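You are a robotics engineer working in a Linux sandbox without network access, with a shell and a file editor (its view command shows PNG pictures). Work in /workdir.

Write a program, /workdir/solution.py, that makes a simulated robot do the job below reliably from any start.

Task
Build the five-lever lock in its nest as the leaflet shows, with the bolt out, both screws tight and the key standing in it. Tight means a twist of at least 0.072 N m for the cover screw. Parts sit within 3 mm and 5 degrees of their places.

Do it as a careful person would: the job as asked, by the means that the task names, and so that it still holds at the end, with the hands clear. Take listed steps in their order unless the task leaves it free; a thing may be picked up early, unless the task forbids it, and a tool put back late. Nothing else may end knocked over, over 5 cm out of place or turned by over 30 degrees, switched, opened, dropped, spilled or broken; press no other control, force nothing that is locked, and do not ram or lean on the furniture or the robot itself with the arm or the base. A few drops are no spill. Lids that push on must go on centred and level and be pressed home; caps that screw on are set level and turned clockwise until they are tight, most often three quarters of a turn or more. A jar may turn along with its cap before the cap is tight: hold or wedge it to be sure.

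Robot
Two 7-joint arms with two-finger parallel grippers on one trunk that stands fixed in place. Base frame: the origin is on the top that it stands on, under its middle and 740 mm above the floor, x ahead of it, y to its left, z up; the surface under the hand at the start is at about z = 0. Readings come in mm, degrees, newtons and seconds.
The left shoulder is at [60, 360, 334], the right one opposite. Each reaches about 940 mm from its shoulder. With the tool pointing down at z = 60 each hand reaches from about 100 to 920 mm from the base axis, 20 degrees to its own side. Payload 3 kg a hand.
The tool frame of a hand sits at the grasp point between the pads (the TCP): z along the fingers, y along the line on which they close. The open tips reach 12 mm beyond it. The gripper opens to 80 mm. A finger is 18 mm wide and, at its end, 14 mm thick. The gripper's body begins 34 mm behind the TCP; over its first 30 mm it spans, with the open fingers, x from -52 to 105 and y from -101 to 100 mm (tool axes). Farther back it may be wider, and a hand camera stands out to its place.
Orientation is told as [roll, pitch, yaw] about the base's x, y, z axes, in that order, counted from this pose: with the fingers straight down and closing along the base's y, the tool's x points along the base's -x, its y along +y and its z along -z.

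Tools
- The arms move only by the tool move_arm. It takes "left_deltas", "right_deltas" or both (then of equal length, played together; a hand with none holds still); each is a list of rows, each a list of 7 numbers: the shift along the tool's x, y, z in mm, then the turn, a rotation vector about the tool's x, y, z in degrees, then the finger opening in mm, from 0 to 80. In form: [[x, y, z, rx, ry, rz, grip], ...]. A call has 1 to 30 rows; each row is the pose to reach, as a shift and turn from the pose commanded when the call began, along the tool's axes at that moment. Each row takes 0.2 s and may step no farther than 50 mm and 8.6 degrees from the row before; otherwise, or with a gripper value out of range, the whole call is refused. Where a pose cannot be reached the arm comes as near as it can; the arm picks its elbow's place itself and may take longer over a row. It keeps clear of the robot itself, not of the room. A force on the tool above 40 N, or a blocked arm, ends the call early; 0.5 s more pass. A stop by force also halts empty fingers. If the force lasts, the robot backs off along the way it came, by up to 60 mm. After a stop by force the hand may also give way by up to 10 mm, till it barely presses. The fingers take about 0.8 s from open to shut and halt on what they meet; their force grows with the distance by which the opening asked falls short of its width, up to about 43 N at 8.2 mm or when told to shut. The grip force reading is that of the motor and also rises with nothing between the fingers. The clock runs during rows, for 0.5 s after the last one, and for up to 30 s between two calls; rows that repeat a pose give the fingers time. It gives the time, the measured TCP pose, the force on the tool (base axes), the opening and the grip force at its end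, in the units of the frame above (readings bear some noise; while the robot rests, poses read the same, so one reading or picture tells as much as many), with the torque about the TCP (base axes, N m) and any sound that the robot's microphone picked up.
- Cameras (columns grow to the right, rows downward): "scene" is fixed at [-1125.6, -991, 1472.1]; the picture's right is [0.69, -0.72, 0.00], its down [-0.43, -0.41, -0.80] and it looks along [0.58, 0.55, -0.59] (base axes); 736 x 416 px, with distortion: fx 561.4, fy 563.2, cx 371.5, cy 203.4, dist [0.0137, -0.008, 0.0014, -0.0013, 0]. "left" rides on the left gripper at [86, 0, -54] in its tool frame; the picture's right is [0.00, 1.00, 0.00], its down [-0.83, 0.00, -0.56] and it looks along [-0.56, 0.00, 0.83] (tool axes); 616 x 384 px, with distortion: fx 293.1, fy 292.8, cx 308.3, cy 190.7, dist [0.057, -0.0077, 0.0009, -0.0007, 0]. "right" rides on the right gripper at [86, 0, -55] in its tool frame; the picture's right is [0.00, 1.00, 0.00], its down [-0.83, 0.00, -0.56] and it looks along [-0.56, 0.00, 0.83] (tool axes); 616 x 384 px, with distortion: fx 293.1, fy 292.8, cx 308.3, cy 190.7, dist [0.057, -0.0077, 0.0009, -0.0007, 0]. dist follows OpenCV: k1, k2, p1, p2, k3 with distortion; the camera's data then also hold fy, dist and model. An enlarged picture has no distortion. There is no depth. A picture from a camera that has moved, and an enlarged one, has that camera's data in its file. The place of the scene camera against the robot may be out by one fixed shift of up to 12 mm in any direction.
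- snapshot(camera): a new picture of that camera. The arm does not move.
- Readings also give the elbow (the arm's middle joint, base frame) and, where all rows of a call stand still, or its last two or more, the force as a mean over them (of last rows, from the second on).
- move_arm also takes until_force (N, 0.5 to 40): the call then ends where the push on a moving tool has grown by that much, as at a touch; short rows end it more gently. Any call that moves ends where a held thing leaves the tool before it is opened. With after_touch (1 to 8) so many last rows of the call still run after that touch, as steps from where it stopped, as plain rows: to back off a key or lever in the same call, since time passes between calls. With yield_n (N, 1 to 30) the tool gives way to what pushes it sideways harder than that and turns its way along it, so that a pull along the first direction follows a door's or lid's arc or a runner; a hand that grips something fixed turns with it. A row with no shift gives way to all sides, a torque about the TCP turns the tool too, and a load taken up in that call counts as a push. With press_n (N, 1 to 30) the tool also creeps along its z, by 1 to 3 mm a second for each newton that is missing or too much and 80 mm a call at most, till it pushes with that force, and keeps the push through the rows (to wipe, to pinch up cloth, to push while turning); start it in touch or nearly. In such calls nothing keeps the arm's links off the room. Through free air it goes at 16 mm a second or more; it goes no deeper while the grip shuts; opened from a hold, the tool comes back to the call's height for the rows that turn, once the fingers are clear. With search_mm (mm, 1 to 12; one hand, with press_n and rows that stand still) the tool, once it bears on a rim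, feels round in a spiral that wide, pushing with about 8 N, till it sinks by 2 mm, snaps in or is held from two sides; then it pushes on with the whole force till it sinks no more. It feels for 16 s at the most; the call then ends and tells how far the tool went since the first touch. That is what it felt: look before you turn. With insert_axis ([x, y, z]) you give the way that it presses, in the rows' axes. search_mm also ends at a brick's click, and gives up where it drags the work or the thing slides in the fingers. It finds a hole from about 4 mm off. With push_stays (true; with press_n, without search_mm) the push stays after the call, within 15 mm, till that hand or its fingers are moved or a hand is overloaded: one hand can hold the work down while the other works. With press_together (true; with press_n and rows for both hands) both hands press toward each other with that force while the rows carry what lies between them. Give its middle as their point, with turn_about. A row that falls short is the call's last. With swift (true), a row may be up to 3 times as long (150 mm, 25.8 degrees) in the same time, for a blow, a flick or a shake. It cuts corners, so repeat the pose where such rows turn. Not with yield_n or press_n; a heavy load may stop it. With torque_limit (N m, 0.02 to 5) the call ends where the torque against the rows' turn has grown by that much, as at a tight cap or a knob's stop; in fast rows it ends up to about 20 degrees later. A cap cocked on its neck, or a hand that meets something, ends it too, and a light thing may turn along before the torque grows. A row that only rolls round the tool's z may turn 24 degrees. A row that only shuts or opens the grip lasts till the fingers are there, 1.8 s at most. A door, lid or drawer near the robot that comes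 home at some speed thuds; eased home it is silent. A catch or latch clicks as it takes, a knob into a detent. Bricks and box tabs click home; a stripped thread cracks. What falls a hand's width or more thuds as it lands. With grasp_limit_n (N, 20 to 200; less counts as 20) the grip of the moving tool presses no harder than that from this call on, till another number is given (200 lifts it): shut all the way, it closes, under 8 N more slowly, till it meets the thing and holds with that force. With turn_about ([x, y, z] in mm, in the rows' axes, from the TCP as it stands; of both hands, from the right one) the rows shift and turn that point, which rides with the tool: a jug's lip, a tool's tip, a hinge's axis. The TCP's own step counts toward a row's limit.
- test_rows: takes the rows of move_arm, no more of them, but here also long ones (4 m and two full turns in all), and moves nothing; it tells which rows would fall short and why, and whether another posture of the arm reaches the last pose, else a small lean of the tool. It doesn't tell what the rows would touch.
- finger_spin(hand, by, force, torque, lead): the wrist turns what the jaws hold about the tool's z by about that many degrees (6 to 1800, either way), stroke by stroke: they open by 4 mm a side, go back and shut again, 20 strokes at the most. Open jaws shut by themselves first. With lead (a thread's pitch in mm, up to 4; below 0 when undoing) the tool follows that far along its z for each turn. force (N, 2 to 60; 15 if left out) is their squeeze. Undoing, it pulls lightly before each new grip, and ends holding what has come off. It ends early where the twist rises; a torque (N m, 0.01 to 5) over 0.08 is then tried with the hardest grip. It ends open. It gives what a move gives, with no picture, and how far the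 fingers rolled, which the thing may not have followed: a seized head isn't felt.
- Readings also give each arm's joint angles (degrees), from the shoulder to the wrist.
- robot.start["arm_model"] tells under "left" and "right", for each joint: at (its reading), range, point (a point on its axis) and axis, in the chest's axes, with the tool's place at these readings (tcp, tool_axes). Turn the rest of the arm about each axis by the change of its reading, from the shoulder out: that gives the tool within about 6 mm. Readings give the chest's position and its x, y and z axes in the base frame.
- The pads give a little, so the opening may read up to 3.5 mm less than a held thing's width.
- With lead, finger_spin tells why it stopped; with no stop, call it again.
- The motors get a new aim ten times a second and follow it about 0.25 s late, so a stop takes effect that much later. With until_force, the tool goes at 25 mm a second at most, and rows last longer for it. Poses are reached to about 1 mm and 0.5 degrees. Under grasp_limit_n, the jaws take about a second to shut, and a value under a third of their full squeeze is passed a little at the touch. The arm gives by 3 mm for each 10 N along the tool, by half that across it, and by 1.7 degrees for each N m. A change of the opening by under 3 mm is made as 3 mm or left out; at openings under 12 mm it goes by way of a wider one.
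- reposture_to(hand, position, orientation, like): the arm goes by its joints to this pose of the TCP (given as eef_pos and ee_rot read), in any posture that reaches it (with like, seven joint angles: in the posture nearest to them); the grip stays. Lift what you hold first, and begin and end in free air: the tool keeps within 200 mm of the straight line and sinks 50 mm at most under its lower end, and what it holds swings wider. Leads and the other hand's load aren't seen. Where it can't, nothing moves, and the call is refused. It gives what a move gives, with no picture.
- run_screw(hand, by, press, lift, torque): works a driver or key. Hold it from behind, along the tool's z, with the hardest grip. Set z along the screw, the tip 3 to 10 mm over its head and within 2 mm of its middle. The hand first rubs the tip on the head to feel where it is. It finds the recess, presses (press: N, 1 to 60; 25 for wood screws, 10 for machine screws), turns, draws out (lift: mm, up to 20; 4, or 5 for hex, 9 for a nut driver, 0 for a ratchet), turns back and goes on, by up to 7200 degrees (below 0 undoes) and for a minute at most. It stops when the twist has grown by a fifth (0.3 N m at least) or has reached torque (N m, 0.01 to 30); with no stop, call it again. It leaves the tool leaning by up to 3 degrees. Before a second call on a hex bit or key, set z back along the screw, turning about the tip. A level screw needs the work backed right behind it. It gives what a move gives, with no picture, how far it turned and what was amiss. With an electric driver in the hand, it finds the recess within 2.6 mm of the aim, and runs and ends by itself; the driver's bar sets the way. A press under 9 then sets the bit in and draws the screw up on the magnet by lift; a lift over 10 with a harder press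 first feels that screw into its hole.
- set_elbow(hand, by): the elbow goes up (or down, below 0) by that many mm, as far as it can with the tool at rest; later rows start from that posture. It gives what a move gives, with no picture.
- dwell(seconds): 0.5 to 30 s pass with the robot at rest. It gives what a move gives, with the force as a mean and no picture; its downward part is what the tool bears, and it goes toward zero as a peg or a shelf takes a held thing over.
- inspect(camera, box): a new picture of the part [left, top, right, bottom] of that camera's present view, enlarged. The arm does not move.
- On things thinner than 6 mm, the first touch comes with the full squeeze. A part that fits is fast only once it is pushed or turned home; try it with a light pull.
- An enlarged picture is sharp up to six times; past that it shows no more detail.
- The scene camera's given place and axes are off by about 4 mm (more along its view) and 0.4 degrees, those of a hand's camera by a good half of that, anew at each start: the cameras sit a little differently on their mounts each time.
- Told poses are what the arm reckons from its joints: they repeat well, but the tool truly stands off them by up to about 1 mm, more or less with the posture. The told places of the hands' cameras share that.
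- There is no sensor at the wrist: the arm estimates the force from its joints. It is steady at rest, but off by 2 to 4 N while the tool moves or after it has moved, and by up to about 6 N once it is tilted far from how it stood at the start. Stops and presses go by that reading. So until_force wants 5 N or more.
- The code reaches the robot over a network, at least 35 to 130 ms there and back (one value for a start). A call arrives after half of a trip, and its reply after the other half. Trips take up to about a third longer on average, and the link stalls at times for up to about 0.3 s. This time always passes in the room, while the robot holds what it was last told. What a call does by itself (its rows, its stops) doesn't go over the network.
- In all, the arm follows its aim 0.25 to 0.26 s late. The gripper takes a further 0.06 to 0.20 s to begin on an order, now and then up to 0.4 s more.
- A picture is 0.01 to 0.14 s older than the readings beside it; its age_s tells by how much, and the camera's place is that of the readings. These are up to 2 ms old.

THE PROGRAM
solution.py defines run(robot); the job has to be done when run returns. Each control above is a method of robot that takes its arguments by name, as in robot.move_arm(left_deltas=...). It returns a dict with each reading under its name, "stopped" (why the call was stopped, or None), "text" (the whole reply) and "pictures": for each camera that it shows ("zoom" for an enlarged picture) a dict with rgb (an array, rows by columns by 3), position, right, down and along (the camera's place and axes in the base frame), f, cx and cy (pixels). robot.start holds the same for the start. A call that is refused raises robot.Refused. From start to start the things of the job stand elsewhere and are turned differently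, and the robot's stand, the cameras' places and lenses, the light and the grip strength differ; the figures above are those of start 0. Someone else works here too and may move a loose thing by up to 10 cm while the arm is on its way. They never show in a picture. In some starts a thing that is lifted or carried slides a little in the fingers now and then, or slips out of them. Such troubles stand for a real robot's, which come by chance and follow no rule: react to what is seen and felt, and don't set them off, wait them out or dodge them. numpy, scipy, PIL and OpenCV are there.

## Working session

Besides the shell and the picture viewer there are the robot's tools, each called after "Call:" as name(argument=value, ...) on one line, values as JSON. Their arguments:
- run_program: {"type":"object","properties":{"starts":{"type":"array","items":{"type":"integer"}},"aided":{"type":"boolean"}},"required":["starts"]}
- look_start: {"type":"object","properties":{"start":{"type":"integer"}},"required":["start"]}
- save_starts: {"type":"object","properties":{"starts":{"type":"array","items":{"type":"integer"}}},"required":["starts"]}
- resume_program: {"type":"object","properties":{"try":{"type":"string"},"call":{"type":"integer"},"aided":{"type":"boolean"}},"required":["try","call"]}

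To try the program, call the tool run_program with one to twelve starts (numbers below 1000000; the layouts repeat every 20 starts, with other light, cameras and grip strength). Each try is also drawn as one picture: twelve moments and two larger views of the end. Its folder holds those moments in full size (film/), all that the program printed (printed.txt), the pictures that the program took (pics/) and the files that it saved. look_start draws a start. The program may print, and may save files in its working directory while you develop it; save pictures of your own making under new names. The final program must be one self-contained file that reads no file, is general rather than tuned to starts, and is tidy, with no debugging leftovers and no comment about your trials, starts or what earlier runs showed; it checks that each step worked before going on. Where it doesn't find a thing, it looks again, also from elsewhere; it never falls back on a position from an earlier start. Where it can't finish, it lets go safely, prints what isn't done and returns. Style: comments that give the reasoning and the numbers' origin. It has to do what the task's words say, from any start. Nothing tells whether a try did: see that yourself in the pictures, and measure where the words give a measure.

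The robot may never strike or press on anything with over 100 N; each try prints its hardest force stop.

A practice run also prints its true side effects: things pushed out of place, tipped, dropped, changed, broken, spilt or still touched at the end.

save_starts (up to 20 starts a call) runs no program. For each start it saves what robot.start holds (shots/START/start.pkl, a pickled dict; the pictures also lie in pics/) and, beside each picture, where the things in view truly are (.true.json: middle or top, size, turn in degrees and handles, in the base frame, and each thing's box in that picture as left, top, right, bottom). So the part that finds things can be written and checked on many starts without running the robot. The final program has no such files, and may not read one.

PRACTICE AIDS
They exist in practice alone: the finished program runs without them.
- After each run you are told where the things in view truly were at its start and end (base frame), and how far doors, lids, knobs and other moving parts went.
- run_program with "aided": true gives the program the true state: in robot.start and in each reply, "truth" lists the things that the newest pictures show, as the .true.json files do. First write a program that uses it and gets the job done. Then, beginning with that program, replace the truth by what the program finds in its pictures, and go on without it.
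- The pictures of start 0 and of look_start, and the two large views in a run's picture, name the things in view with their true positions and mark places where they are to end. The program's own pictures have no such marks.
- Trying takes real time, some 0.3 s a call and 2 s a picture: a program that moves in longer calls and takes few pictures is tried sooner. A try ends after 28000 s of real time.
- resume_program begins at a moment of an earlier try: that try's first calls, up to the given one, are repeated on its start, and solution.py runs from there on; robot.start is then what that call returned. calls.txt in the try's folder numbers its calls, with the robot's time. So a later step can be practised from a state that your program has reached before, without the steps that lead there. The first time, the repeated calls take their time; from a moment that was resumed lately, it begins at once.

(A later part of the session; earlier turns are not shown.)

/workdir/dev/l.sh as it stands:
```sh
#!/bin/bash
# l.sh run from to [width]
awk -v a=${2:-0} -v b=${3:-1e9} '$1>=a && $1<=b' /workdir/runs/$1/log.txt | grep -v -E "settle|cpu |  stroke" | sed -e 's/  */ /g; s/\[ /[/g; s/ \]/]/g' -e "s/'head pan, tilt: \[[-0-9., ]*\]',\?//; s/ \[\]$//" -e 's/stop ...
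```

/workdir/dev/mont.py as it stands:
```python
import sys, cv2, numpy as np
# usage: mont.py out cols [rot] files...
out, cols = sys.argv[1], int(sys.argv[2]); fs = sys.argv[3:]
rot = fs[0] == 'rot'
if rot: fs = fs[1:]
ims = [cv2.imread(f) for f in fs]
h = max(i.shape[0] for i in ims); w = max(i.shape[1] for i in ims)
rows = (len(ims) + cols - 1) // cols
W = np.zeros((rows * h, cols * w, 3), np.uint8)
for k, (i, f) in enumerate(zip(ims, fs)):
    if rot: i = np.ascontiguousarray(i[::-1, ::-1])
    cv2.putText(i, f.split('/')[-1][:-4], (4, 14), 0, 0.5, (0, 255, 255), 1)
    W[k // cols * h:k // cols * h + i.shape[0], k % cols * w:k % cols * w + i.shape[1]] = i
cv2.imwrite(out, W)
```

```bash
cd /workdir && echo "== 106"; dev/l.sh 046_start106 0 700 170 | grep -v survey | awk '$1<12 || ($1>245 && $1<345)' | head -40; echo "== 101";  dev/l.sh 046_start101 0 2000 170 | grep -v survey | awk '$1<12 || ($1>440 && $1<760)' | grep -v "screw_2 q 0.[0-4]" | head -70
```

```text
== 106
 8.9 calibrate left [0.08 -1.86 -0.07 -0.06 -0.03 -0.06] q 1.00
 11.3 calibrate right [4.03 0.16 0.11 0.08 -0.01 -0.02] q 1.00
 11.3 001_case q 0.88 [302.48 48.35 0.25 0.06 -0.11 -89.88]
 11.3 002_key q 0.20 [265.65 -267.22 2.99 -0.52 0.15 90.55]
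 11.3 003_key q 0.86 [266.7 -323.34 3.11 1.33 -1.47 -89.89]
 11.3 spots 0.16(20,51) 0.13(20,267) 0.13(23,-48) 0.27(322,-111) 0.24(206,-201)
 11.3 004_screw_1 q 0.81 [321.55 -109.99 4.46 24.33 74.24 -30.59]
 11.3 005_screw_2 q 0.71 [206.98 -201.11 4.48 110.29 3.35 -138.73]
 11.3 ===== bolt t 11.3
 11.3 plan bolt right hold (-39.35, 0, 12) pitch 30 yaw 125 -> -180 lean 30 cost 1.3 room 4.6 8.0 
 249.4 grip short -0.1 off [0.11 0.52 0.12] left [148.5 -13.1 21.] miss [-0.13 -0.01 0.42] F [-2.3, 1.0, -0.2] gap 13.8 29.6 q [50 24 26 143 -37 38 -2]
 259.4 047_case q 0.91 [303.01 48.16 0.22 0.15 -0.01 -89.86] change [0.68 -0.75 -0.1 0.08 0.05 0.11]
 259.4 048_curtain_held q 0.97 [283.85 47.41 39.24 0.71 -0.34 -90.09] change [-0.48 0.05 0.03 -0.24 -0.51 -0.18]
 265.4 ! left [285.2 47.2 32.4] miss [0.22 -0.64 2.52] F [0.4, 1.7, 1.6] gap 13.8 30.0 q [28 20 20 148 18 28 32] ["TOUCH row 6
 265.4 seat off [0.18 0.17 0.68]
 268.4 049_curtain q 0.99 [283.55 47.35 11.17 0.27 -0.18 -90.04]
 268.4 placed curtain off [-0.25 -0.45 -0.01 0.18 -0.02 -0.18]
 268.4 >> the curtain is in
 268.4 ===== cover t 268.4
 271.6 spots 0.17(321,-110)
 271.6 051_screw_1 q 0.81 [321.7 -110.12 4.08 26.24 75.69 -32.46]
 274.9 052_screw_1_stereo q 0.80 [321.67 -110.2 7.38 25.79 73.95 -32.4] flat
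 274.9 >> no hand can grasp the screw 1
 287.4 spots 0.16(322,-111)
 287.4 054_screw_1 q 0.82 [321.83 -110.25 4.15 23.71 76.62 -35.37]
 290.4 055_screw_1_stereo q 0.82 [321.87 -110.29 5.02 25.85 73.92 -32.48] flat
 290.4 >> no hand can grasp the screw 1
 302.0 spots 0.16(322,-110)
 302.0 057_screw_1 q 0.82 [321.61 -110.04 3.94 23.72 76.51 -35.44]
 305.0 058_screw_1_stereo q 0.82 [321.58 -110.13 7.78 25.77 73.97 -32.37] flat
 305.0 plan screw 1 left hold (0, 0, 1.5) pitch 40 yaw 142 -> 150 lean 40 cost 6.1 room 0.5 2.4 [373.29 -241.9 4.5 20.13 75.12 -25.31]
 318.2 059_screw_1 q 0.84 [323.03 -110.99 7.64 26.2 74.58 -32.63]
 320.1 060_screw_1_stereo q 0.89 [323.12 -111.05 6.78 25.91 73.89 -32.56] flat
 320.1 >> the screw 1 needs another grasp
 331.9 spots 0.17(321,-110)
 331.9 062_screw_1 q 0.81 [321.89 -110.29 4.15 25.19 75.9 -33.47]
 335.1 063_screw_1_stereo q 0.82 [321.89 -110.28 4.91 25.83 73.9 -32.47] flat
 335.1 >> no hand can grasp the screw 1
== 101
 8.8 calibrate left [-3.4 0.55 -0.2 0.01 0.14 -0.05] q 0.99
 11.8 calibrate right [-1.37 2.35 1.79 -0.02 -0.01 0.04] q 0.96
 11.8 001_case q 0.95 [300.99 95.96 1.48 -0.16 -0.11 -90.14]
 11.8 002_key q 0.32 [257.6 -218.06 2.09 0.13 -0.04 94.49]
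 11.8 003_key q 0.80 [265.82 -272.72 2.2 0.31 -0.13 -90.02]
 11.8 spots 0.25(374,-94) 0.21(398,-598)
 11.8 004_screw_1 q 0.67 [375.59 -95.84 4.49 -87.35 36.41 109.79]
 11.8 005_screw_2 q 0.51 [400.94 -601.13 4.56 -108.52 6.74 136.42]
 11.8 ===== bolt t 11.8
 11.8 plan bolt right hold (-39.35, 0, 12) pitch 20 yaw 32 -> 0 lean 20 cost 0.8 room 8.0 8.0 
 455.8 065_case q 0.95 [302.31 98.02 0.41 -0.23 0.05 -90.1] change [0.24 -0.51 -0.12 0.05 0.03 -0.05]
 455.8 066_head q 0.92 [333.45 51.09 33.15 -0.56 0.58 -90.1] off [-0.06 0.12 0.35 -0.54 0.12 0.]
 463.8 067_case q 0.95 [302.53 97.7 0.25 -0.23 0.07 -90.21] change [0.32 0.22 -0.16 -0.01 0.01 -0.1]
 463.8 068_head q 0.94 [333.59 50.66 32.99 -0.58 0.56 -90.2] off [-0.02 0.12 0.36 -0.54 0.09 0.]
 463.8 likeness 0.95
 463.8 >> the screw 1 is in
 463.8 ===== screw 2 t 463.8
 467.8 spots 
 467.8 071_screw_2 q 0.59 [357.6 169.83 13.9 6.21 11.07 130.23]
 474.0 072_screw_2_stereo q 0.56 [357.19 170.1 6.63 -5.97 6.27 -0.55] TILTED (flat 0.13)
 474.0 plan screw 2 left hold (0, 0, 1.5) pitch 40 yaw 45 -> 15 lean 32 cost 4.0 room 2.9 7.2 
 479.6 073_screw_2 q 0.69 [358.06 170.2 6.66 -7.51 4.84 35.59]
 482.2 074_screw_2_stereo q 0.53 [362.2 169.92 3.24 -0.12 76.92 0.16] flat
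 482.2 >> the screw 2 needs another grasp
 486.3 >> no hand can grasp the screw 2
 511.2 spots 
 511.2 076_screw_2 q 0.76 [341.89 204.02 8.22 163.79 -73.78 0.69]
 515.8 077_screw_2_stereo q 0.60 [341.64 204.64 3.72 179.98 0. -0.02] flat
 515.8 >> no hand can grasp the screw 2
 547.5 spots 
 547.5 079_screw_2 q 0.70 [357.56 169.38 7.78 172.22 48.37 0.32]
 552.1 080_screw_2_stereo q 0.49 [357.25 169.52 7.58 180. 0.1 -0.01] flat
 556.1 spots 
 556.1 082_screw_2 q 0.63 [344.15 204.41 16. -0.95 0.3 143.51]
 562.6 083_screw_2_stereo q 0.65 [341.66 204.72 1.67 -0.68 -0.79 0.] TILTED (flat 0.18)
 562.6 plan screw 2 right hold (0, 0, 1.5) pitch -30 yaw 0 -> 0 lean 29 cost 2.1 room 2.8 7.1 
 569.5 limber left 0.5 [44. -3. -33. 133. 3. 74. 10.] [10. -3. 1. 133. 5. 74. 9.] 
 577.5 limber right 1.0 [25. -60. -51. 129. -43. 96. 37.] [-23. -32. -25. 133. -13. 78. 9.] 
 588.9 limber right 1.1 [48. 41. 16. 106. -68. 40. 115.] [86. 42. -25. 110. -31. 23. 96.] 
 588.9 084_screw_2 q 0.53 [343.64 201.49 1.42 -0.77 -0.76 -13.62]
 591.5 085_screw_2_stereo q 0.17 [350.37 201.43 -4.6 -0.46 77. 0.58] flat
 591.5 >> the screw 2 is not where it was
 598.5 spots 
 598.5 087_screw_2 q 0.68 [358.78 170.28 7.93 136.24 116.97 -0.49]
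 598.5 088_screw_2 q 0.72 [342.93 205.45 13.05 -0.51 2.39 -63.01]
 606.0 089_screw_2_stereo q 0.70 [344.14 205.44 0.78 -0.8 1.86 -0.16] TILTED (flat 0.48)
 606.0 plan screw 2 right hold (0, 0, 1.5) pitch 0 yaw 180 -> 180 lean 2 cost 1.7 room 3.3 6.8 
 615.6 090_screw_2 q 0.70 [341.81 204.53 0.76 -0.98 1.71 -0.01]
 617.9 091_screw_2_stereo q 0.59 [341.79 204.77 0.86 -1.52 4.22 -0.] TILTED (flat 0.32)
 622.1 ! right [342.2 205. 15.9] miss [0.3 -0.02 5.23] F [0.4, -0.6, -0.9] gap 22.9 0.1 q [40 47 25 104 -32 37 -97] ["TOUCH row 4
 623.2 ! right [342.1 205.3 15.9] miss [-0.1 0.3 5.54] F [0.3, -0.4, -0.4] gap 22.9 0.1 q [40 47 25 104 -32 37 -97] ["TOUCH row 3
 623.2 >> the fingers met something above the screw 2
 633.3 spots 
 633.3 093_screw_2 q 0.70 [359.08 170.18 8.32 168.04 -62.1 2.42]
 637.8 094_screw_2_stereo q 0.52 [359. 170.26 7.02 -180. -0.01 -0.] flat
 637.8 >> no hand can grasp the screw 2
 670.0 spots 
 670.0 096_screw_2 q 0.74 [343.37 205.56 7.75 -136.07 -116.22 -1.69]
 674.5 097_screw_2_stereo q 0.70 [343.12 205.38 7.21 180. 0.13 -0.07] flat
 674.5 plan screw 2 right hold (0, 0, 1.5) pitch -25 yaw 0 -> 30 lean 25 cost 12.1 room 0.5 2.2 [310. -60. 4.2 173.87 46.59 -0.]
 707.6 limber right 2.3 [83. 40. -22. 110. -22. 24. 86.] [83. 40. -22. 110. -22. 24. 86.] REFUSED
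 707.6 >> the screw 2 is not where it was
 715.4 spots 
 715.4 100_screw_2 q 0.70 [358.83 170.27 7.55 164.96 68.44 2.19]
 719.8 101_screw_2_stereo q 0.62 [358.5 170.71 9.09 179.99 -0.17 0.] flat
 719.8 plan screw 2 right hold (0, 0, 1.5) pitch -25 yaw -135 -> 15 lean 25 cost 16.1 room 0.6 2.2 [310. -60. 4.2 46.59 173.87 -0.]
 719.8 uneasy right 0.5 [54. 38. 7. 102. 3. 64. -166.]
 719.8 plan screw 2 left hold (0, 0, 1.5) pitch -25 yaw -135 -> 15 lean 25 cost 16.3 room 0.6 2.2 [310. -60. 4.2 46.59 173.87 -0.]
 719.8 uneasy left 0.9 [72. 9. -35. 156. 59. 35. -153.]
 753.7 limber right 0.7 [54. 50. 4. 60. 18. 85. 53.] [42. 52. 24. 61. 2. 82. 60.] 
```

```bash
cd /workdir && ls runs/046_start101/*panorama.jpg && python3 dev/mont.py /tmp/a.png 1 runs/046_start101/*panorama.jpg
```

```text
runs/046_start101/006_panorama.jpg
runs/046_start101/007_panorama.jpg
```

View /tmp/a.png

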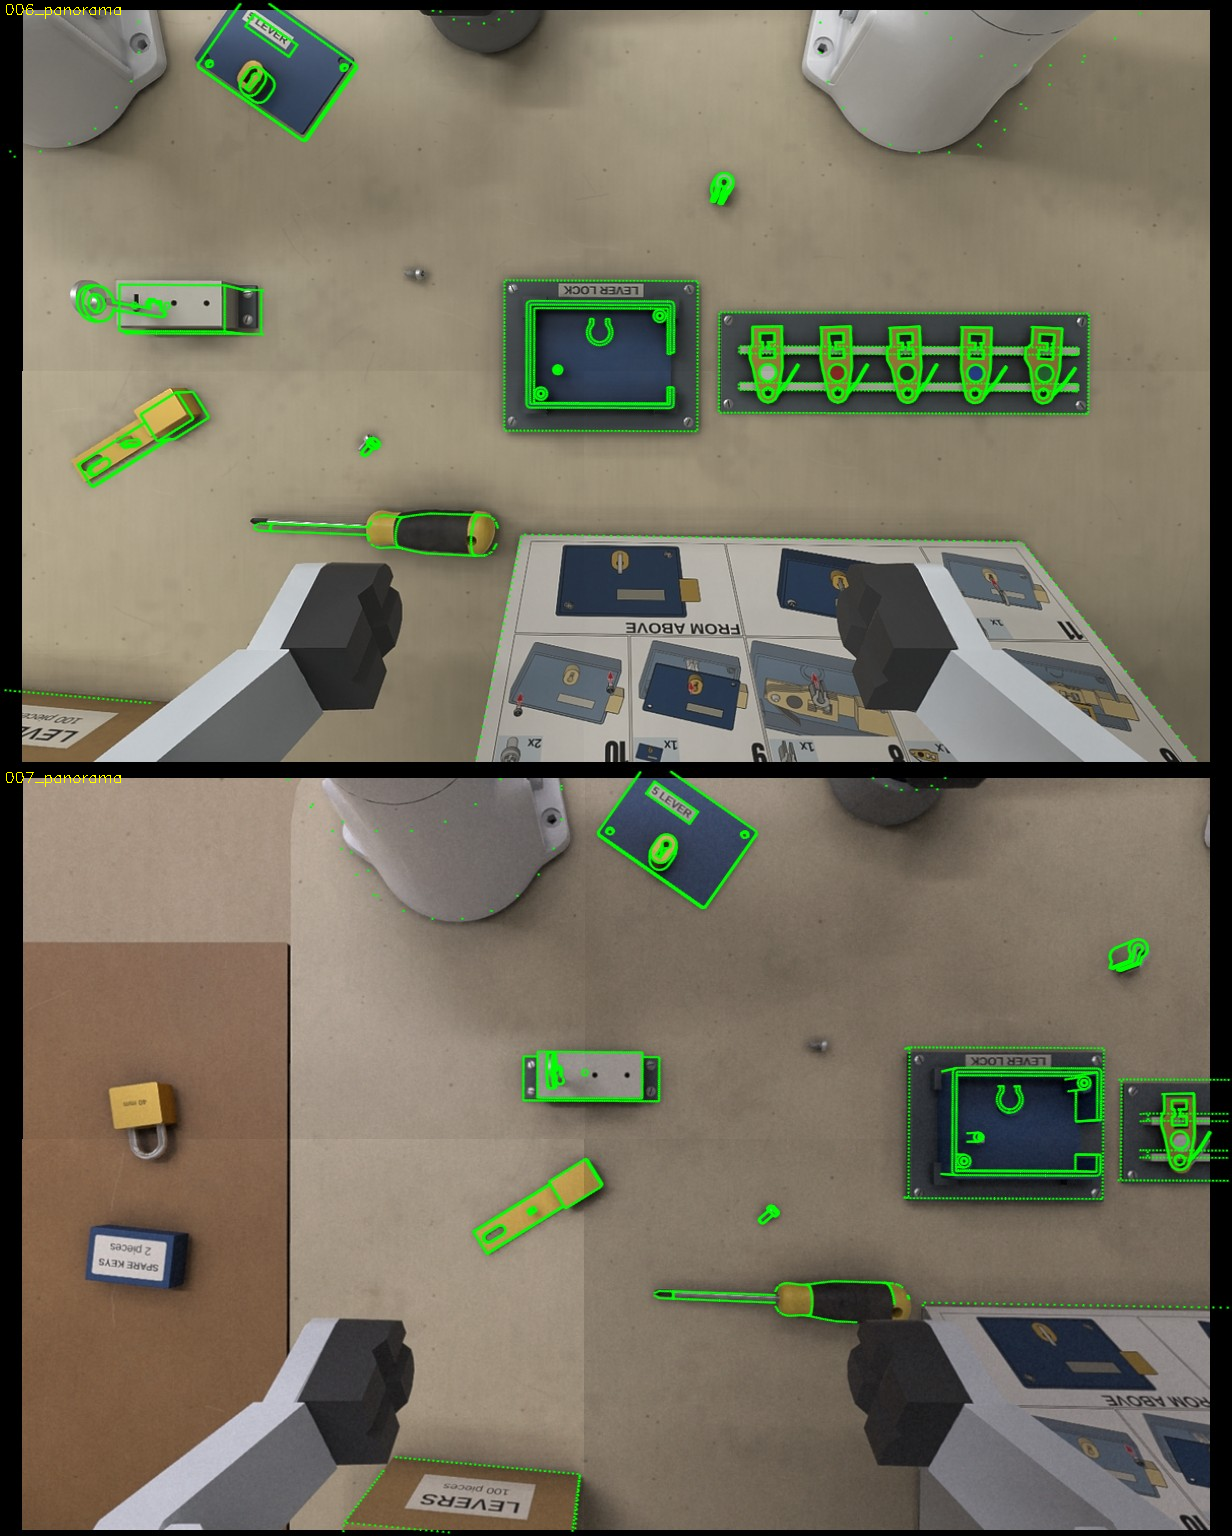

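```bash
cd /workdir && dev/l.sh 046_start100 0 2000 150 | grep -v -E "survey|limber" | awk '$1>585' | grep -v -E "screw_2 q 0.[0-4]|TOUCH" | cut -c1-150 | head -75
```

```text
 595.9 spots 0.15(304,-199)
 595.9 084_screw_2 q 0.65 [305.21 -201.22 8.77 -71.15 51.34 89.26]
 601.2 085_screw_2_stereo q 0.70 [305.03 -200.87 5.58 -71.11 51.64 89.27] flat
 601.2 plan screw 2 right hold (0, 0, 1.5) pitch 50 yaw 108 -> 149 lean 27 cost 2.2 room 3.1 1.8 
 610.2 086_screw_2 q 0.72 [305.16 -201.77 5.42 -71.69 51.39 89.05]
 613.6 087_screw_2_stereo q 0.74 [305.16 -201.71 5.37 -71.54 51.32 89.78] flat
 620.4 grip short 0.7 off [0.43 -0.6 -0.55] right [304.2 -197. 17.] miss [0.52 0.33 0.2] F [1.0, 0.9, 2.4] gap 8.0 22.5 q [79 26 -24 152 -42 46 -14]
 630.1 089_case q 0.64 [254.29 96.18 -0.05 1.16 0.43 -91.1] change [0.12 -0.02 -0.06 -0.02 0.34 -0.08]
 630.1 090_screw_2_held q 0.82 [221.1 144.03 49.92 -6.71 1.23 148.83] change [-0.68 0.07 3.8 -0.02 4.98 0.43]
 639.1 peck 0 off [-0.22 -0.42 3.44]
 646.8 peck 1.3 off [-0.62 0.98 3.44]
 651.2 peck -1.3 off [0.98 -1.12 3.34]
 656.0 092_case q 0.76 [254.15 96.08 -0.05 0.94 0.41 -90.96] change [0.1 -0.14 0. -0.13 -0.15 0.13]
 656.0 093_screw_2_held q 0.75 [223.99 141.31 49.86 -0.78 -1.63 148.81] change [-0.05 0.02 -0. 0.01 0.13 -0.01]
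 661.7 peck 0 off [0.23 0.36 3.28]
 666.2 peck 1.3 off [-0.97 1.06 3.48]
 671.3 peck -1.3 off [1.43 -0.34 3.58]
 676.1 095_case q 0.76 [253.84 96.05 -0.13 0.7 0.31 -90.85] change [0.04 -0.31 -0.08 -0.09 -0.22 0.11]
 676.1 096_screw_2_held q 0.74 [224. 140.62 49.63 -0.24 -1.36 149.26] change [-0.03 -0.02 -0. 0.01 -0.06 -0.05]
 683.5 peck 0 off [0.12 -0.1 3.79]
 687.9 peck 1.3 off [-1.08 0.4 3.49]
 694.6 peck -1.3 off [1.42 -0.6 3.49]
 695.6 >> the screw 2 does not go into its place
 711.4 spots 0.16(303,-202)
 711.4 098_screw_2 q 0.63 [304.14 -203.07 8.84 -70.1 50.76 89.83]
 711.4 spots 0.24(303,-200)
 711.4 100_screw_2 q 0.61 [226.95 -198.01 16.01 0.01 0. 178.99]
 727.1 103_screw_2_stereo q 0.71 [303.96 -202.66 3.09 -71.52 51.29 89.82] flat
 727.1 plan screw 2 right hold (0, 0, 1.5) pitch 50 yaw 109 -> 149 lean 27 cost 3.6 room 2.3 1.8 
 734.3 awkward right 1.4 [78. 18. -17. 149. -37. 56. -16.]
 734.3 104_screw_2 q 0.72 [303.97 -204.23 2.99 -72.43 51.16 89.76]
 736.6 105_screw_2_stereo q 0.75 [303.96 -203.48 5.44 -71.52 51.37 89.73] flat
 744.0 grip short 0.7 off [0.37 -0.12 -0.68] right [302.5 -198.8 17.1] miss [-0.94 0.17 0.38] F [2.3, 1.2, 1.7] gap 8.0 22.8 q [76 25 -21 152 -43 47 -
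 753.5 107_case q 0.79 [254.23 95.81 -0.05 0.61 -0.18 -90.55] change [0.23 0.4 0.08 0.25 -0.37 0.31]
 753.5 108_screw_2_held q 0.77 [220.91 142.79 50.93 -6.68 0.78 148.59] change [-0.98 0.07 3.38 0. 4.99 0.12]
 760.1 peck 0 off [-0.03 -0.1 4.01]
 764.5 peck 1.3 off [-1.13 0.9 4.01]
 768.9 peck -1.3 off [0.57 -1.1 3.91]
 774.4 110_case q 0.87 [254.11 95.85 -0.29 0.36 -0.26 -90.31] change [-0.04 -0.13 -0.24 -0.11 -0.2 0.24]
 774.4 111_screw_2_held q 0.73 [223.33 141.45 50.08 -0.85 0.24 149.69] change [-0.1 0.01 -0. -0.01 0.14 0.59]
 779.5 peck 0 off [-0.01 0.44 4.38]
 785.1 peck 1.3 off [-1.11 1.04 4.48]
 789.2 peck -1.3 off [1.69 -0.56 4.08]
 794.0 113_case q 0.89 [253.73 96.07 -0.22 0.29 -0.17 -90.28] change [-0.22 -0.39 0.08 -0.1 0.01 0.02]
 794.0 114_screw_2_held q 0.74 [222.83 140.84 50.54 -0.39 -0.05 149.66] change [-0.08 0.01 -0. 0. -0.04 0.25]
 801.2 peck 0 off [-0.28 0.06 4.34]
 805.3 peck 1.3 off [-0.98 0.86 4.04]
 809.4 peck -1.3 off [1.42 -0.84 4.34]
 810.3 >> the screw 2 does not go into its place
 826.1 spots 0.15(303,-203)
 826.1 116_screw_2 q 0.70 [303.8 -204.17 8.68 -74.55 50.97 92.8]
 830.0 117_screw_2_stereo q 0.70 [304.05 -203.93 6.03 -72.05 50.87 90.5] flat
 830.0 plan screw 2 left hold (0, 0, 1.5) pitch 50 yaw 110 -> 150 lean 27 cost 3.5 room 2.8 1.8 
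 830.0 uneasy left 2.7 [33. 37. 33. 122. -168. 24. -32.]
 830.0 uneasy left 2.7 [33. 37. 33. 122. -168. 24. -32.]
 830.0 plan screw 2 right hold (0, 0, 1.5) pitch 50 yaw 110 -> 150 lean 27 cost 3.7 room 2.8 1.8 
 838.0 118_screw_2 q 0.72 [304.28 -204.94 5.89 -72.08 51.07 89.78]
 840.6 119_screw_2_stereo q 0.74 [304.22 -204.79 6.39 -71.81 51.03 90.22] flat
 847.6 grip short 0.2 off [0.12 -0.07 0.03] right [302.8 -200.5 17.4] miss [0.1 -0.07 0.06] F [2.6, 0.8, 1.1] gap 8.0 24.2 q [78 26 -24 152 -43 46 -14
 857.0 121_case q 0.91 [253.99 95.75 -0.25 0.37 -0.32 -90.35] change [0.32 0.26 -0.03 0.15 -0.05 -0.06]
 857.0 122_screw_2_held q 0.80 [218.43 143.22 49.72 -11.76 4.5 148.86] change [-0.53 0.23 5.1 0.19 8.93 1.25]
 862.3 peck 0 off [0.02 0.03 4.63]
 867.2 peck 1.3 off [-0.78 0.23 4.53]
 874.3 peck -1.3 off [1.62 -0.87 4.13]
 879.2 124_case q 0.81 [253.68 95.85 -0.15 0.14 -0.21 -90.25] change [-0.1 -0.3 0.1 -0.22 -0.07 0.1]
 879.2 125_screw_2_held q 0.75 [223.17 141.3 50.35 -0.46 0.73 149.79] change [0. -0.21 0.01 0.02 -0.15 0.53]
 883.9 peck 0 off [0.09 -0.06 4.38]
 887.9 peck 1.3 off [-1.01 0.64 4.28]
 891.9 peck -1.3 off [0.99 -0.66 4.08]
 896.6 127_case q 0.67 [253.95 95.79 -0.03 0.09 -0.28 -90.26] change [0.05 0.27 0.12 0.01 -0.07 -0.01]
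 896.6 128_screw_2_held q 0.76 [222.58 140.99 50.55 -0.76 0.81 149.7] change [-0.06 -0.07 0. 0.01 0.26 0.52]
 902.4 peck 0 off [0.36 -0.09 4.13]
 906.5 peck 1.3 off [-1.44 0.71 4.23]
 910.6 peck -1.3 off [1.26 -0.89 4.03]
 911.5 >> the screw 2 does not go into its place
```

```bash
cd /workdir && R=runs/046_start100; dev/l.sh 046_start100 400 596 120 | grep -E "_case|_head|placed|peck"; dev/l.sh 046_start100 911 1300 130 | grep -E "_case|_head|placed|peck|held|>>|key" | head -60 | tail -42;  python3 dev/mont.py /tmp/a.png 3 $R/089_case.jpg $R/090_screw_2_held.jpg $R/093_screw_2_held.jpg $R/121_case.jpg $R/122_screw_2_held.jpg $R/128_screw_2_held.jpg
```

```text
 445.4 065_case q 0.93 [254.68 96.41 0.21 0.33 0.13 -90.31] change [0.37 -0.07 -0.23 -0.01 0.12 -0.05]
 445.4 066_head q 0.97 [285.29 49.15 33.79 0.12 0.47 -90.31] off [-0.08 -0.07 1.36 -0.35 0.09 -0.]
 474.9 067_case q 0.96 [254.69 96.82 0.05 0.37 0.17 -90.33] change [-0.41 -0. -0.16 0. 0.05 -0.03]
 474.9 068_head q 0.87 [285.31 49.52 32.25 0.54 0.25 -90.33] off [-0.08 -0.03 0.02 0.05 0.16 -0.]
 486.6 069_case q 0.94 [254.71 97.3 0.17 0.5 0.14 -90.31] change [-0.49 0.02 0.12 0.1 0.07 0.02]
 486.6 070_head q 0.88 [285.29 49.89 32.45 0.62 0.09 -90.31] off [0.01 -0.03 0.1 0.11 0.04 0.]
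 515.7 075_case q 0.57 [254.45 96.96 0.06 0.74 0.12 -90.91] change [0.35 -0.25 -0.1 0.17 0.13 -0.6]
 522.5 peck 0 off [-0.26 0.3 1.7]
 528.1 peck 1.3 off [-0.86 0.5 1.7]
 535.5 peck -1.3 off [1.14 0. 3.8]
 540.3 078_case q 0.72 [254.57 96.3 0.19 0.9 -0.04 -91.13] change [0.65 0.13 0.13 0.2 0. -0.22]
 547.0 peck 0 off [0.33 0.11 3.83]
 551.9 peck 1.3 off [-1.27 0.71 1.83]
 556.1 peck -1.3 off [1.63 -0.69 3.83]
 560.9 081_case q 0.76 [254.31 96.3 0.01 0.91 0.15 -91.01] change [0.01 -0.26 -0.18 -0.11 0.13 0.11]
 567.0 peck 0 off [-0.14 0.14 3.75]
 572.1 peck 1.3 off [-1.54 0.84 2.25]
 576.4 peck -1.3 off [1.66 -0.56 3.85]
1110.3 148_key_stereo q 0.94 [215.44 -273.42 3.45 0.81 -1.44 -89.91] flat
1124.9 150_case q 0.88 [252.42 97.76 -0.9 0.03 0.07 -90.13] change [-1.25 -2.08 -0.51 -0.07 -0.21 0.18]
1124.9 151_key_held q 0.92 [236.66 95.2 52.19 2.51 -1.49 -90.76] change [0.71 0.05 0.84 -1.23 0.59 2.21]
1136.5 152_key q 0.36 [233.37 99.09 11.03 0.34 1.26 -91.28]
1136.5 >> the key does not look seated
1143.8 154_key q 0.98 [233.21 97.36 9.83 -0.02 0.67 -89.43]
1146.4 155_key_stereo q 0.95 [233.91 96.76 10.85 0.07 -0.19 -89.58] flat
1146.4 156_case q 0.84 [252.69 97.71 -2.48 0.19 0.23 -90.06] change [0.06 0.27 -1.8 0. 0.2 0.07]
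1146.4 plan key left hold (0, 0, 63.1) pitch 10 yaw -90 -> -90 lean 0 cost 0.5 room 30.0 31.0 
1151.8 157_key q 0.52 [238.89 96.81 11. -0.42 -0.24 -82.38]
1153.1 158_key_stereo q 0.35 [238.81 97.98 18.66 -0.56 -0.47 -82.94] flat
1153.1 >> the key is not where it was
1157.7 160_key q 0.96 [232.78 97.51 7.79 0.34 -0.3 90.61]
1160.5 161_key_stereo q 0.89 [233.8 96.78 11.23 -0.15 0.13 90.43] flat
1160.5 162_case q 0.56 [253.43 101.53 -1.96 0.34 0.29 -89.99] change [-3.85 0.75 0.74 0.06 0.13 0.07]
1160.5 plan key right hold (0, 0, 63.1) pitch 20 yaw 90 -> -91 lean 0 cost 4.9 room 13.8 31.0 
1181.4 163_key q 0.79 [234.93 95.11 11.11 -0.99 -0.81 90.14]
1182.6 164_key_stereo q 0.74 [233.87 95.34 11.66 -0.09 -0.31 90.17] flat
1201.9 166_case q 0.33 [250.05 97.5 -1.68 0.14 -0.11 -90.37] change [4.17 -3.3 1.01 0.06 -0.22 -0.38]
1201.9 167_key_held q 0.74 [236.7 98.88 236.88 0.37 0.94 -90.11] change [-0.8 0.09 0.02 0.42 0.45 0.03]
1213.1 168_key NONE
1213.1 >> the key does not look seated
1224.4 170_key q 0.52 [190.71 93.55 28.31 9.77 10.42 4.39]
1224.4 171_key q 0.42 [200.54 84.23 25.03 0.15 -1.15 178.87]
1224.4 172_key q 0.46 [200.6 84.04 24.39 0.52 -0.84 178.83]
1224.4 173_key q 0.44 [197.89 124.55 27.75 -2.71 21.54 -177.04]
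1224.4 175_key q 0.52 [198.43 124.59 27.43 -1.24 21.43 -175.96]
1224.4 176_key q 0.44 [197.43 72.38 24.57 -14.05 -0. 8.04]
1224.4 177_key q 0.43 [200.75 124.03 24.36 13.59 1.38 -9.93]
1224.4 178_key q 0.42 [199.69 86.08 26.9 -17.52 10.97 -171.71]
1232.1 179_key_stereo q 0.39 [202.1 113.77 54.03 -0.47 0.4 -177.58] flat
1232.1 180_key_stereo q 0.43 [193.47 93.61 48.54 9.43 10.08 3.82] TILTED (flat 0.31)
1232.1 181_key_stereo q 0.33 [203.35 84.92 47.71 0.11 0.01 178.79] flat
1232.1 182_key_stereo q 0.38 [200.66 114.64 40.34 -0.06 0.21 -178.5] flat
1249.6 184_key q 0.54 [222.65 200.34 4.38 0.5 -1.15 -90.08]
1249.6 185_key q 0.55 [222.24 200.32 4.04 0.17 -0.86 -90.06]
1249.6 186_key q 0.32 [291.35 169.96 1.55 -0.47 0.19 -170.71]
1249.6 187_key q 0.29 [252.09 153.46 27.06 -6.33 -61.27 -21.62]
1255.2 188_key_stereo q 0.46 [220.05 200.37 26.31 0.26 -1.15 -90.01] TILTED (flat 0.40)
1255.2 189_key_stereo q 0.43 [220.64 200.62 24.44 0.97 -1.48 -90.14] TILTED (flat 0.38)
1262.0 191_key q 0.28 [259.85 40.35 5.2 7.18 -90.62 10.12]
1262.0 192_key q 0.30 [208.78 75.12 3.89 37.52 -55.6 76.03]
```

View /tmp/a.png

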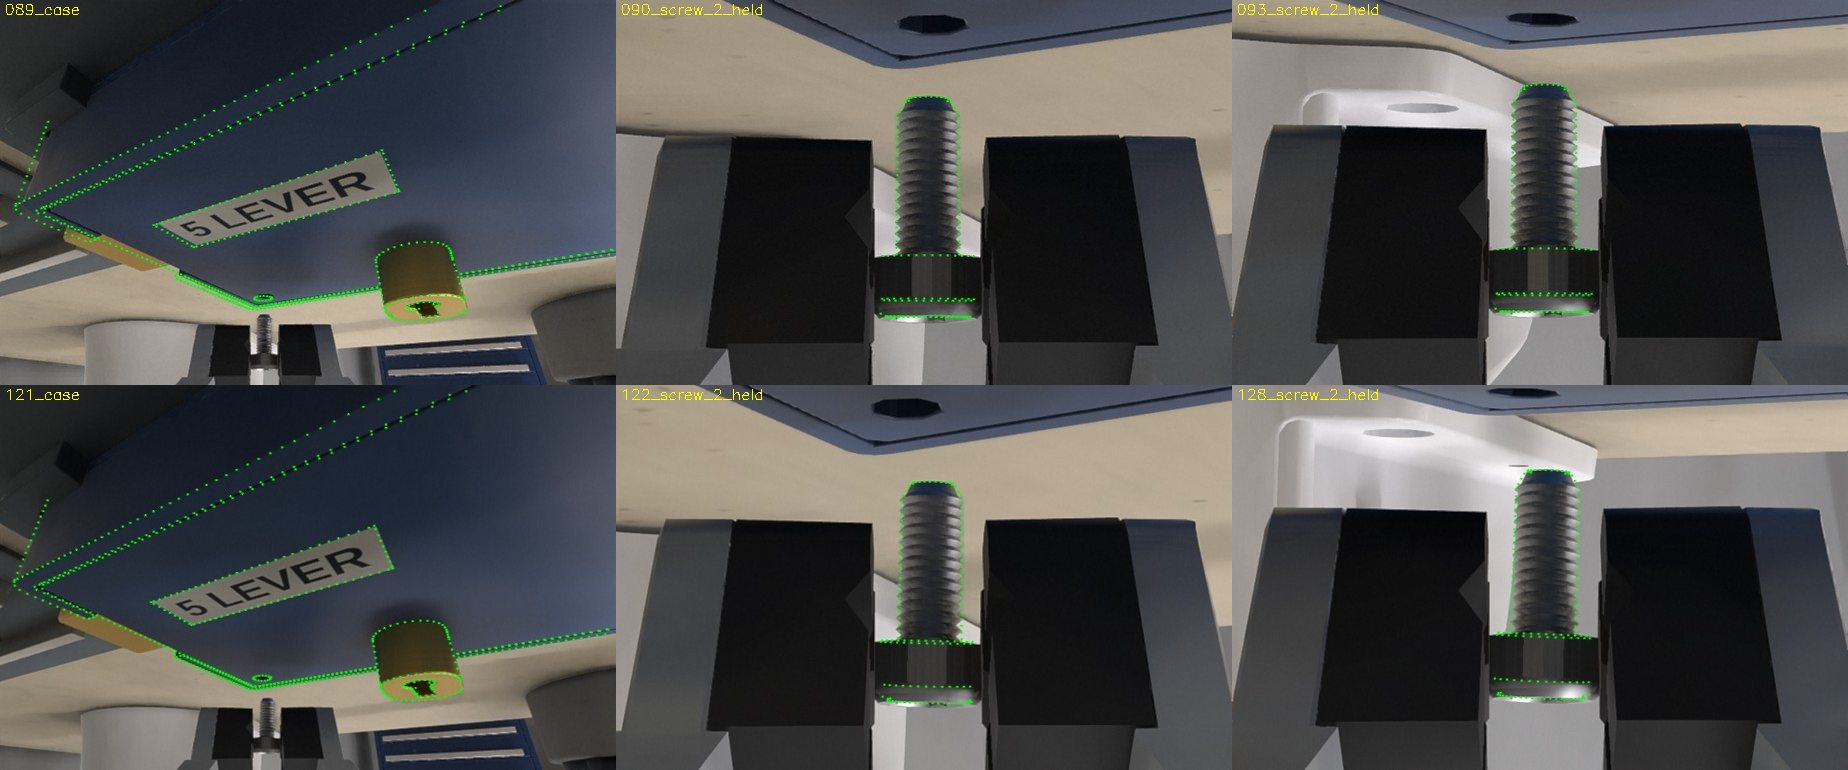

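```bash
cd /workdir && R=runs/046_start100; dev/l.sh 046_start103 660 800 150 | tail -8;  dev/l.sh 046_start103 0 800 150 | grep -B3 -A14 slipped; python3 dev/mont.py /tmp/a.png 3 $R/152_key.jpg $R/156_case.jpg $R/162_case.jpg $(ls runs/046_start103/*.jpg | tail -2) runs/046_start109/013_bolt.jpg
```

```text
 695.6 placed key off [0.23 -0.16 0.34 -0.4 -0.49 0.14]
 695.6 >> the key is in
 695.6 awkward left 3.7 [-52. 31. 96. 157. -53. 50. 1.]
 700.3 105_case q 0.90 [302.68 98.09 0.45 0.49 -0.13 -90.17] change [0.38 -0.09 0.29 -0.04 0.02 -0.06]
 700.3 106_bolt q 0.92 [314.8 111.93 13.89 0.28 -0.39 -90.6]
 700.3 placed bolt off [0.96 0.17 2.3 0.04 -0.3 -0.42]
 700.3 >> the bolt does not look seated
 700.3 >> not done: bolt
 330.2 060_screw_1_stereo q 0.81 [224.63 -63.94 4.74 22.54 74.72 -28.31] flat
 336.2 grip short 0.0 off [0.25 0.23 0.27] left [228.3 -66.1 15.7] miss [-0.18 0.39 -0.15] F [-2.0, 0.9, 1.2] gap 8.0 20.3 q [80 46 -21 106 34 83 4]
 340.9 ! left [298.3 -15.1 62.4] miss [-25.99 -26.05 -9.67] F [-1.6, -1.7, -1.3] gap 0.0 14.0 q [103 22 -37 147 37 17 22] [ 'stopped in row 14 (left h
 340.9 >> the screw 1 slipped out of the fingers
 346.4 limber left 0.3 [114. 14. -52. 149. 22. 21. 33.] [59. 8. -2. 150. -7. 20. 54.] 
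 348.6 spots 0.16(305,-28)
 348.6 062_screw_1 q 0.61 [305.66 -28.42 8.82 8.47 75.87 -10.99]
 348.6 spots 0.27(306,-28)
 348.6 064_screw_1 q 0.52 [279.41 111.63 12.12 6.3 55.44 -12.53]
 354.5 065_screw_1_stereo q 0.71 [306.21 -28.68 4.5 7.22 76.81 -9.07] flat
 354.5 plan screw 1 right hold (0, 0, 1.5) pitch 50 yaw -11 -> 90 lean 27 cost 2.7 room 2.3 2.2 
 357.9 limber left 0.4 [44. 0. -4. 136. 18. 65. 30.] [44. 0. -4. 136. 18. 65. 30.] REFUSED
 367.1 ! right [436. -148.3 139.5] miss [0.7 1.82 4.05] F [-0.2, 2.2, -1.2] gap 23.5 0.0 q [13 17 7 127 23 71 23]
 368.8 066_screw_1 q 0.79 [307.1 -28.93 4.46 7.43 77.79 -9.21]
 370.3 067_screw_1_stereo q 0.79 [307.21 -28.96 4.71 7.34 76.86 -9.21] flat
 376.3 grip short 0.7 off [0.2 -0.57 -0.92] right [312.2 -30.5 16.4] miss [0.45 -0.67 -0.78] F [-0.9, 1.1, -1.1] gap 8.0 19.6 q [23 35 16 127 31 59 23
 386.8 069_case q 0.82 [302.68 97.74 0.35 0.05 0.04 -90.01] change [0.12 -0.13 -0.12 0.14 0.12 -0.08]
 386.8 070_screw_1_held q 0.70 [333.43 50.37 49.12 -0.39 0.72 90.14] change [0.22 0.02 0.01 0. 0.75 -0.03]
```

View /tmp/a.png

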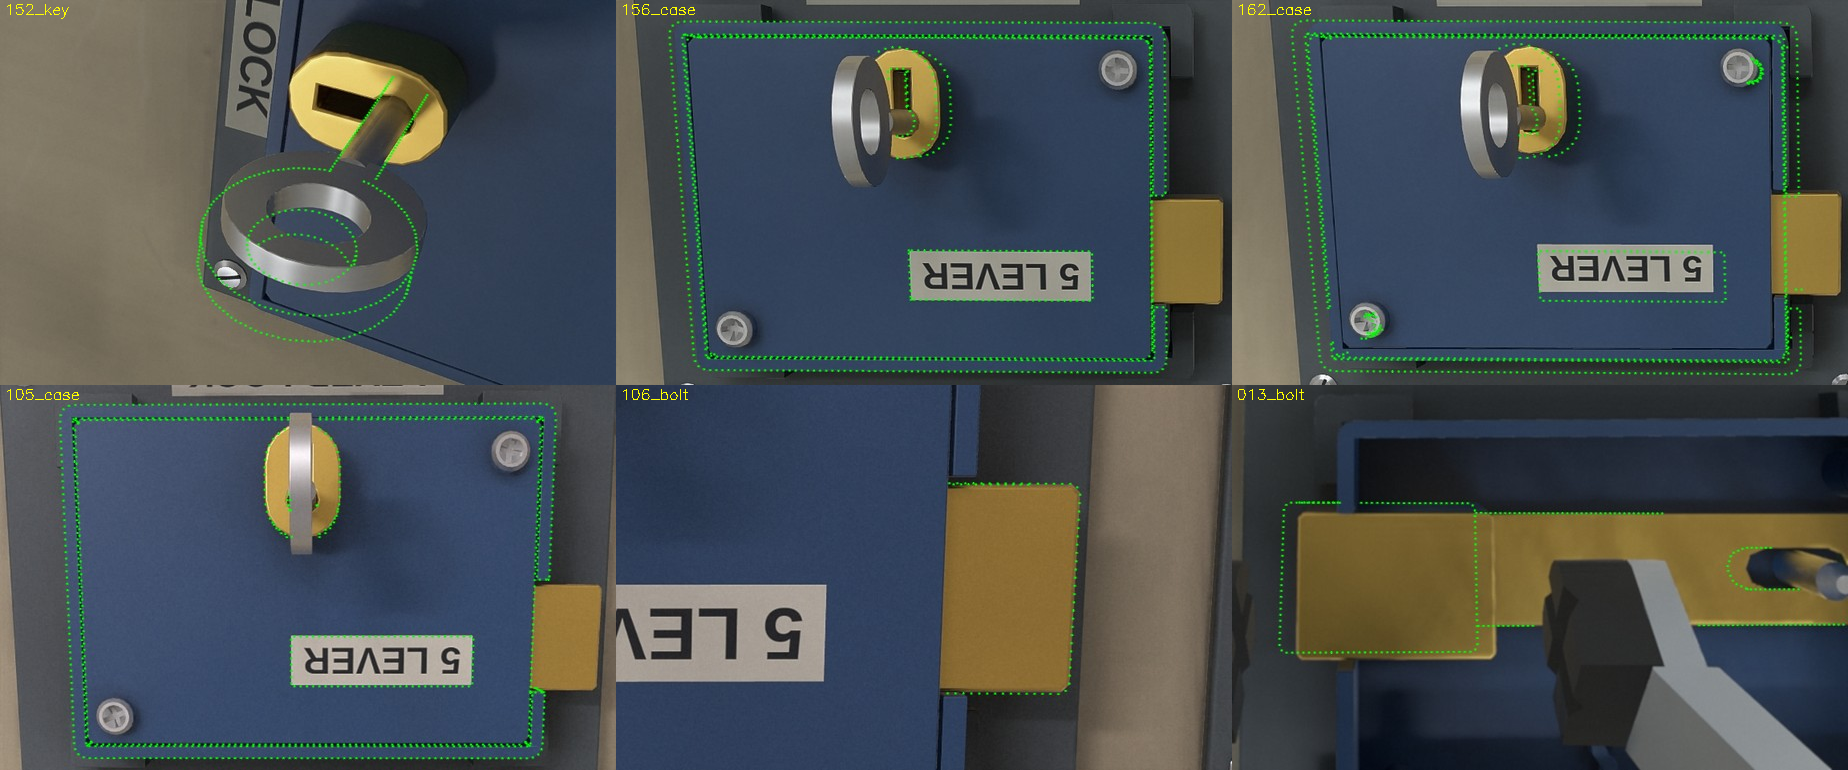

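```bash
cd /workdir && grep -h calibrate runs/046_start100/log.txt; for r in 046_start100 046_start103 045_start22; do echo == $r; dev/l.sh $r 0 1210 200 | grep -E "_case|plan " | awk '/plan/{h=($4 ~ /left|right/)?$4:$5; p=$0; next} {gsub(/[\[\]]/,""); printf "%s %s q%s (%.1f %.1f %.1f | %.1f %.1f %.1f); ", $1, substr(h,1,1), $4,$5,$6,$7,$8,$9,$10}'; echo; done
```

```text
   8.4 calibrate left [ 2.56  0.76  0.   -0.2   0.04  0.04] q 0.99
  11.4 calibrate right [-0.55 -0.52 -1.46  0.2  -0.   -0.03] q 1.00
== 046_start100
11.4  q0.91 (252.8 98.2 0.7 | 0.1 -0.1 -89.9); 73.8 l q0.93 (252.5 98.0 0.2 | -0.1 -0.2 -90.0); 125.8 r q0.84 (252.1 96.6 0.1 | 0.2 -0.1 -90.1); 167.7 l q0.88 (252.2 98.0 0.3 | 0.0 -0.0 -90.0); 208.2 r q0.86 (252.8 96.0 0.4 | 0.2 -0.3 -90.2); 248.6 l q0.86 (252.8 98.5 0.5 | 0.2 -0.2 -90.0); 275.0 l q0.85 (253.0 98.4 0.4 | 0.1 -0.2 -90.0); 298.7 l q0.91 (252.9 97.8 0.5 | 0.1 0.0 -90.0); 336.0 r q0.87 (252.8 97.4 0.5 | -0.1 -0.2 -90.2); 370.9 r q0.77 (253.1 95.8 0.1 | 0.1 0.0 -90.2); 393.1 r q0.95 (254.8 96.8 0.4 | 0.2 0.0 -90.2); 445.4 r q0.93 (254.7 96.4 0.2 | 0.3 0.1 -90.3); 474.9 r q0.96 (254.7 96.8 0.1 | 0.4 0.2 -90.3); 486.6 r q0.94 (254.7 97.3 0.2 | 0.5 0.1 -90.3); 515.7 r q0.57 (254.4 97.0 0.1 | 0.7 0.1 -90.9); 540.3 r q0.72 (254.6 96.3 0.2 | 0.9 -0.0 -91.1); 560.9 r q0.76 (254.3 96.3 0.0 | 0.9 0.1 -91.0); 630.1 r q0.64 (254.3 96.2 -0.1 | 1.2 0.4 -91.1); 656.0 r q0.76 (254.2 96.1 -0.1 | 0.9 0.4 -91.0); 676.1 r q0.76 (253.8 96.0 -0.1 | 0.7 0.3 -90.8); 753.5 r q0.79 (254.2 95.8 -0.1 | 0.6 -0.2 -90.5); 774.4 r q0.87 (254.1 95.8 -0.3 | 0.4 -0.3 -90.3); 794.0 r q0.89 (253.7 96.1 -0.2 | 0.3 -0.2 -90.3); 857.0 r q0.91 (254.0 95.8 -0.2 | 0.4 -0.3 -90.3); 879.2 r q0.81 (253.7 95.8 -0.1 | 0.1 -0.2 -90.2); 896.6 r q0.67 (253.9 95.8 -0.0 | 0.1 -0.3 -90.3); 969.9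 l q0.89 (252.1 98.4 0.3 | 0.2 0.0 -90.1); 997.2 l q0.88 (254.7 96.9 0.1 | 0.2 -0.1 -90.0); 1048.3 l q0.91 (254.5 96.7 -0.0 | 0.3 0.1 -90.2); 1078.1 l q0.96 (254.4 96.7 -0.3 | 0.3 0.2 -90.3); 1085.6 l q0.94 (254.5 96.5 -0.4 | 0.2 0.2 -90.3); 1124.9 l q0.88 (252.4 97.8 -0.9 | 0.0 0.1 -90.1); 1146.4 l q0.84 (252.7 97.7 -2.5 | 0.2 0.2 -90.1); 1160.5 l q0.56 (253.4 101.5 -2.0 | 0.3 0.3 -90.0); 1201.9 r q0.33 (250.1 97.5 -1.7 | 0.1 -0.1 -90.4); 
== 046_start103
12.1  q0.90 (302.1 97.8 0.5 | 0.1 -0.1 -90.0); 57.6 r q0.90 (303.3 97.7 0.1 | -0.1 -0.1 -90.0); 90.8 r q0.84 (302.1 97.6 0.6 | 0.2 0.1 -90.1); 130.6 l q0.86 (302.2 98.6 0.4 | -0.1 -0.1 -90.2); 159.1 l q0.83 (302.9 98.6 0.7 | -0.0 -0.0 -90.0); 187.4 l q0.85 (303.0 98.5 0.5 | -0.1 -0.0 -90.0); 214.8 l q0.84 (302.8 98.5 0.4 | -0.2 0.0 -90.0); 240.3 l q0.90 (302.9 98.2 0.3 | -0.0 0.1 -90.0); 264.8 l q0.89 (302.8 97.9 0.5 | -0.2 0.1 -89.9); 386.8 r q0.82 (302.7 97.7 0.3 | 0.1 0.0 -90.0); 401.8 r q0.93 (302.7 96.5 0.2 | 0.1 0.0 -90.0); 452.7 r q0.88 (302.7 96.3 0.1 | 0.1 0.0 -90.1); 462.7 r q0.86 (302.7 96.6 0.2 | -0.0 -0.0 -90.1); 496.0 r q0.84 (302.8 96.4 0.3 | -0.0 -0.0 -90.2); 504.2 r q0.83 (302.8 96.4 0.2 | 0.0 -0.0 -90.2); 534.9 r q0.68 (302.7 97.6 0.3 | 0.1 0.1 -90.3); 553.4 r q0.82 (303.0 95.9 0.5 | 0.2 -0.2 -90.2); 605.1 r q0.84 (303.0 96.8 0.6 | 0.3 -0.1 -90.3); 639.9 r q0.92 (303.2 96.8 0.7 | 0.6 0.0 -90.3); 647.2 r q0.92 (303.4 96.8 0.9 | 0.8 0.1 -90.3); 685.0 l q0.92 (302.8 98.5 0.2 | 0.5 -0.2 -90.1); 700.3 l q0.90 (302.7 98.1 0.5 | 0.5 -0.1 -90.2); 
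== 045_start22
9.8  q0.86 (302.8 48.5 0.6 | 0.3 -0.0 -90.0); 47.1 r q0.88 (302.6 48.2 -0.1 | -0.2 -0.0 -90.0); 86.3 r q0.83 (301.4 47.8 -0.0 | -0.1 -0.1 -90.0); 124.6 l q0.82 (303.0 48.6 0.6 | 0.2 -0.2 -89.9); 152.0 l q0.84 (303.0 48.6 0.6 | 0.1 -0.3 -90.0); 180.8 l q0.79 (303.0 48.7 0.6 | 0.1 -0.3 -90.0); 211.9 l q0.78 (303.1 48.7 0.5 | 0.1 -0.3 -90.0); 273.8 l q0.90 (303.2 48.3 0.3 | 0.3 0.1 -89.8); 333.7 r q0.88 (303.1 48.6 0.1 | -0.0 0.1 -90.0); 373.7 r q0.85 (302.3 47.9 0.1 | 0.2 -0.1 -90.1); 390.3 r q0.96 (302.7 46.7 -0.2 | 0.2 -0.1 -90.2); 522.5 r q0.78 (303.6 47.9 0.1 | 0.3 -0.0 -89.9); 544.2 r q0.92 (303.1 45.9 0.1 | 0.3 0.1 -90.0); 680.2 l q0.81 (303.1 47.2 0.2 | 0.3 0.1 -90.0); 
```

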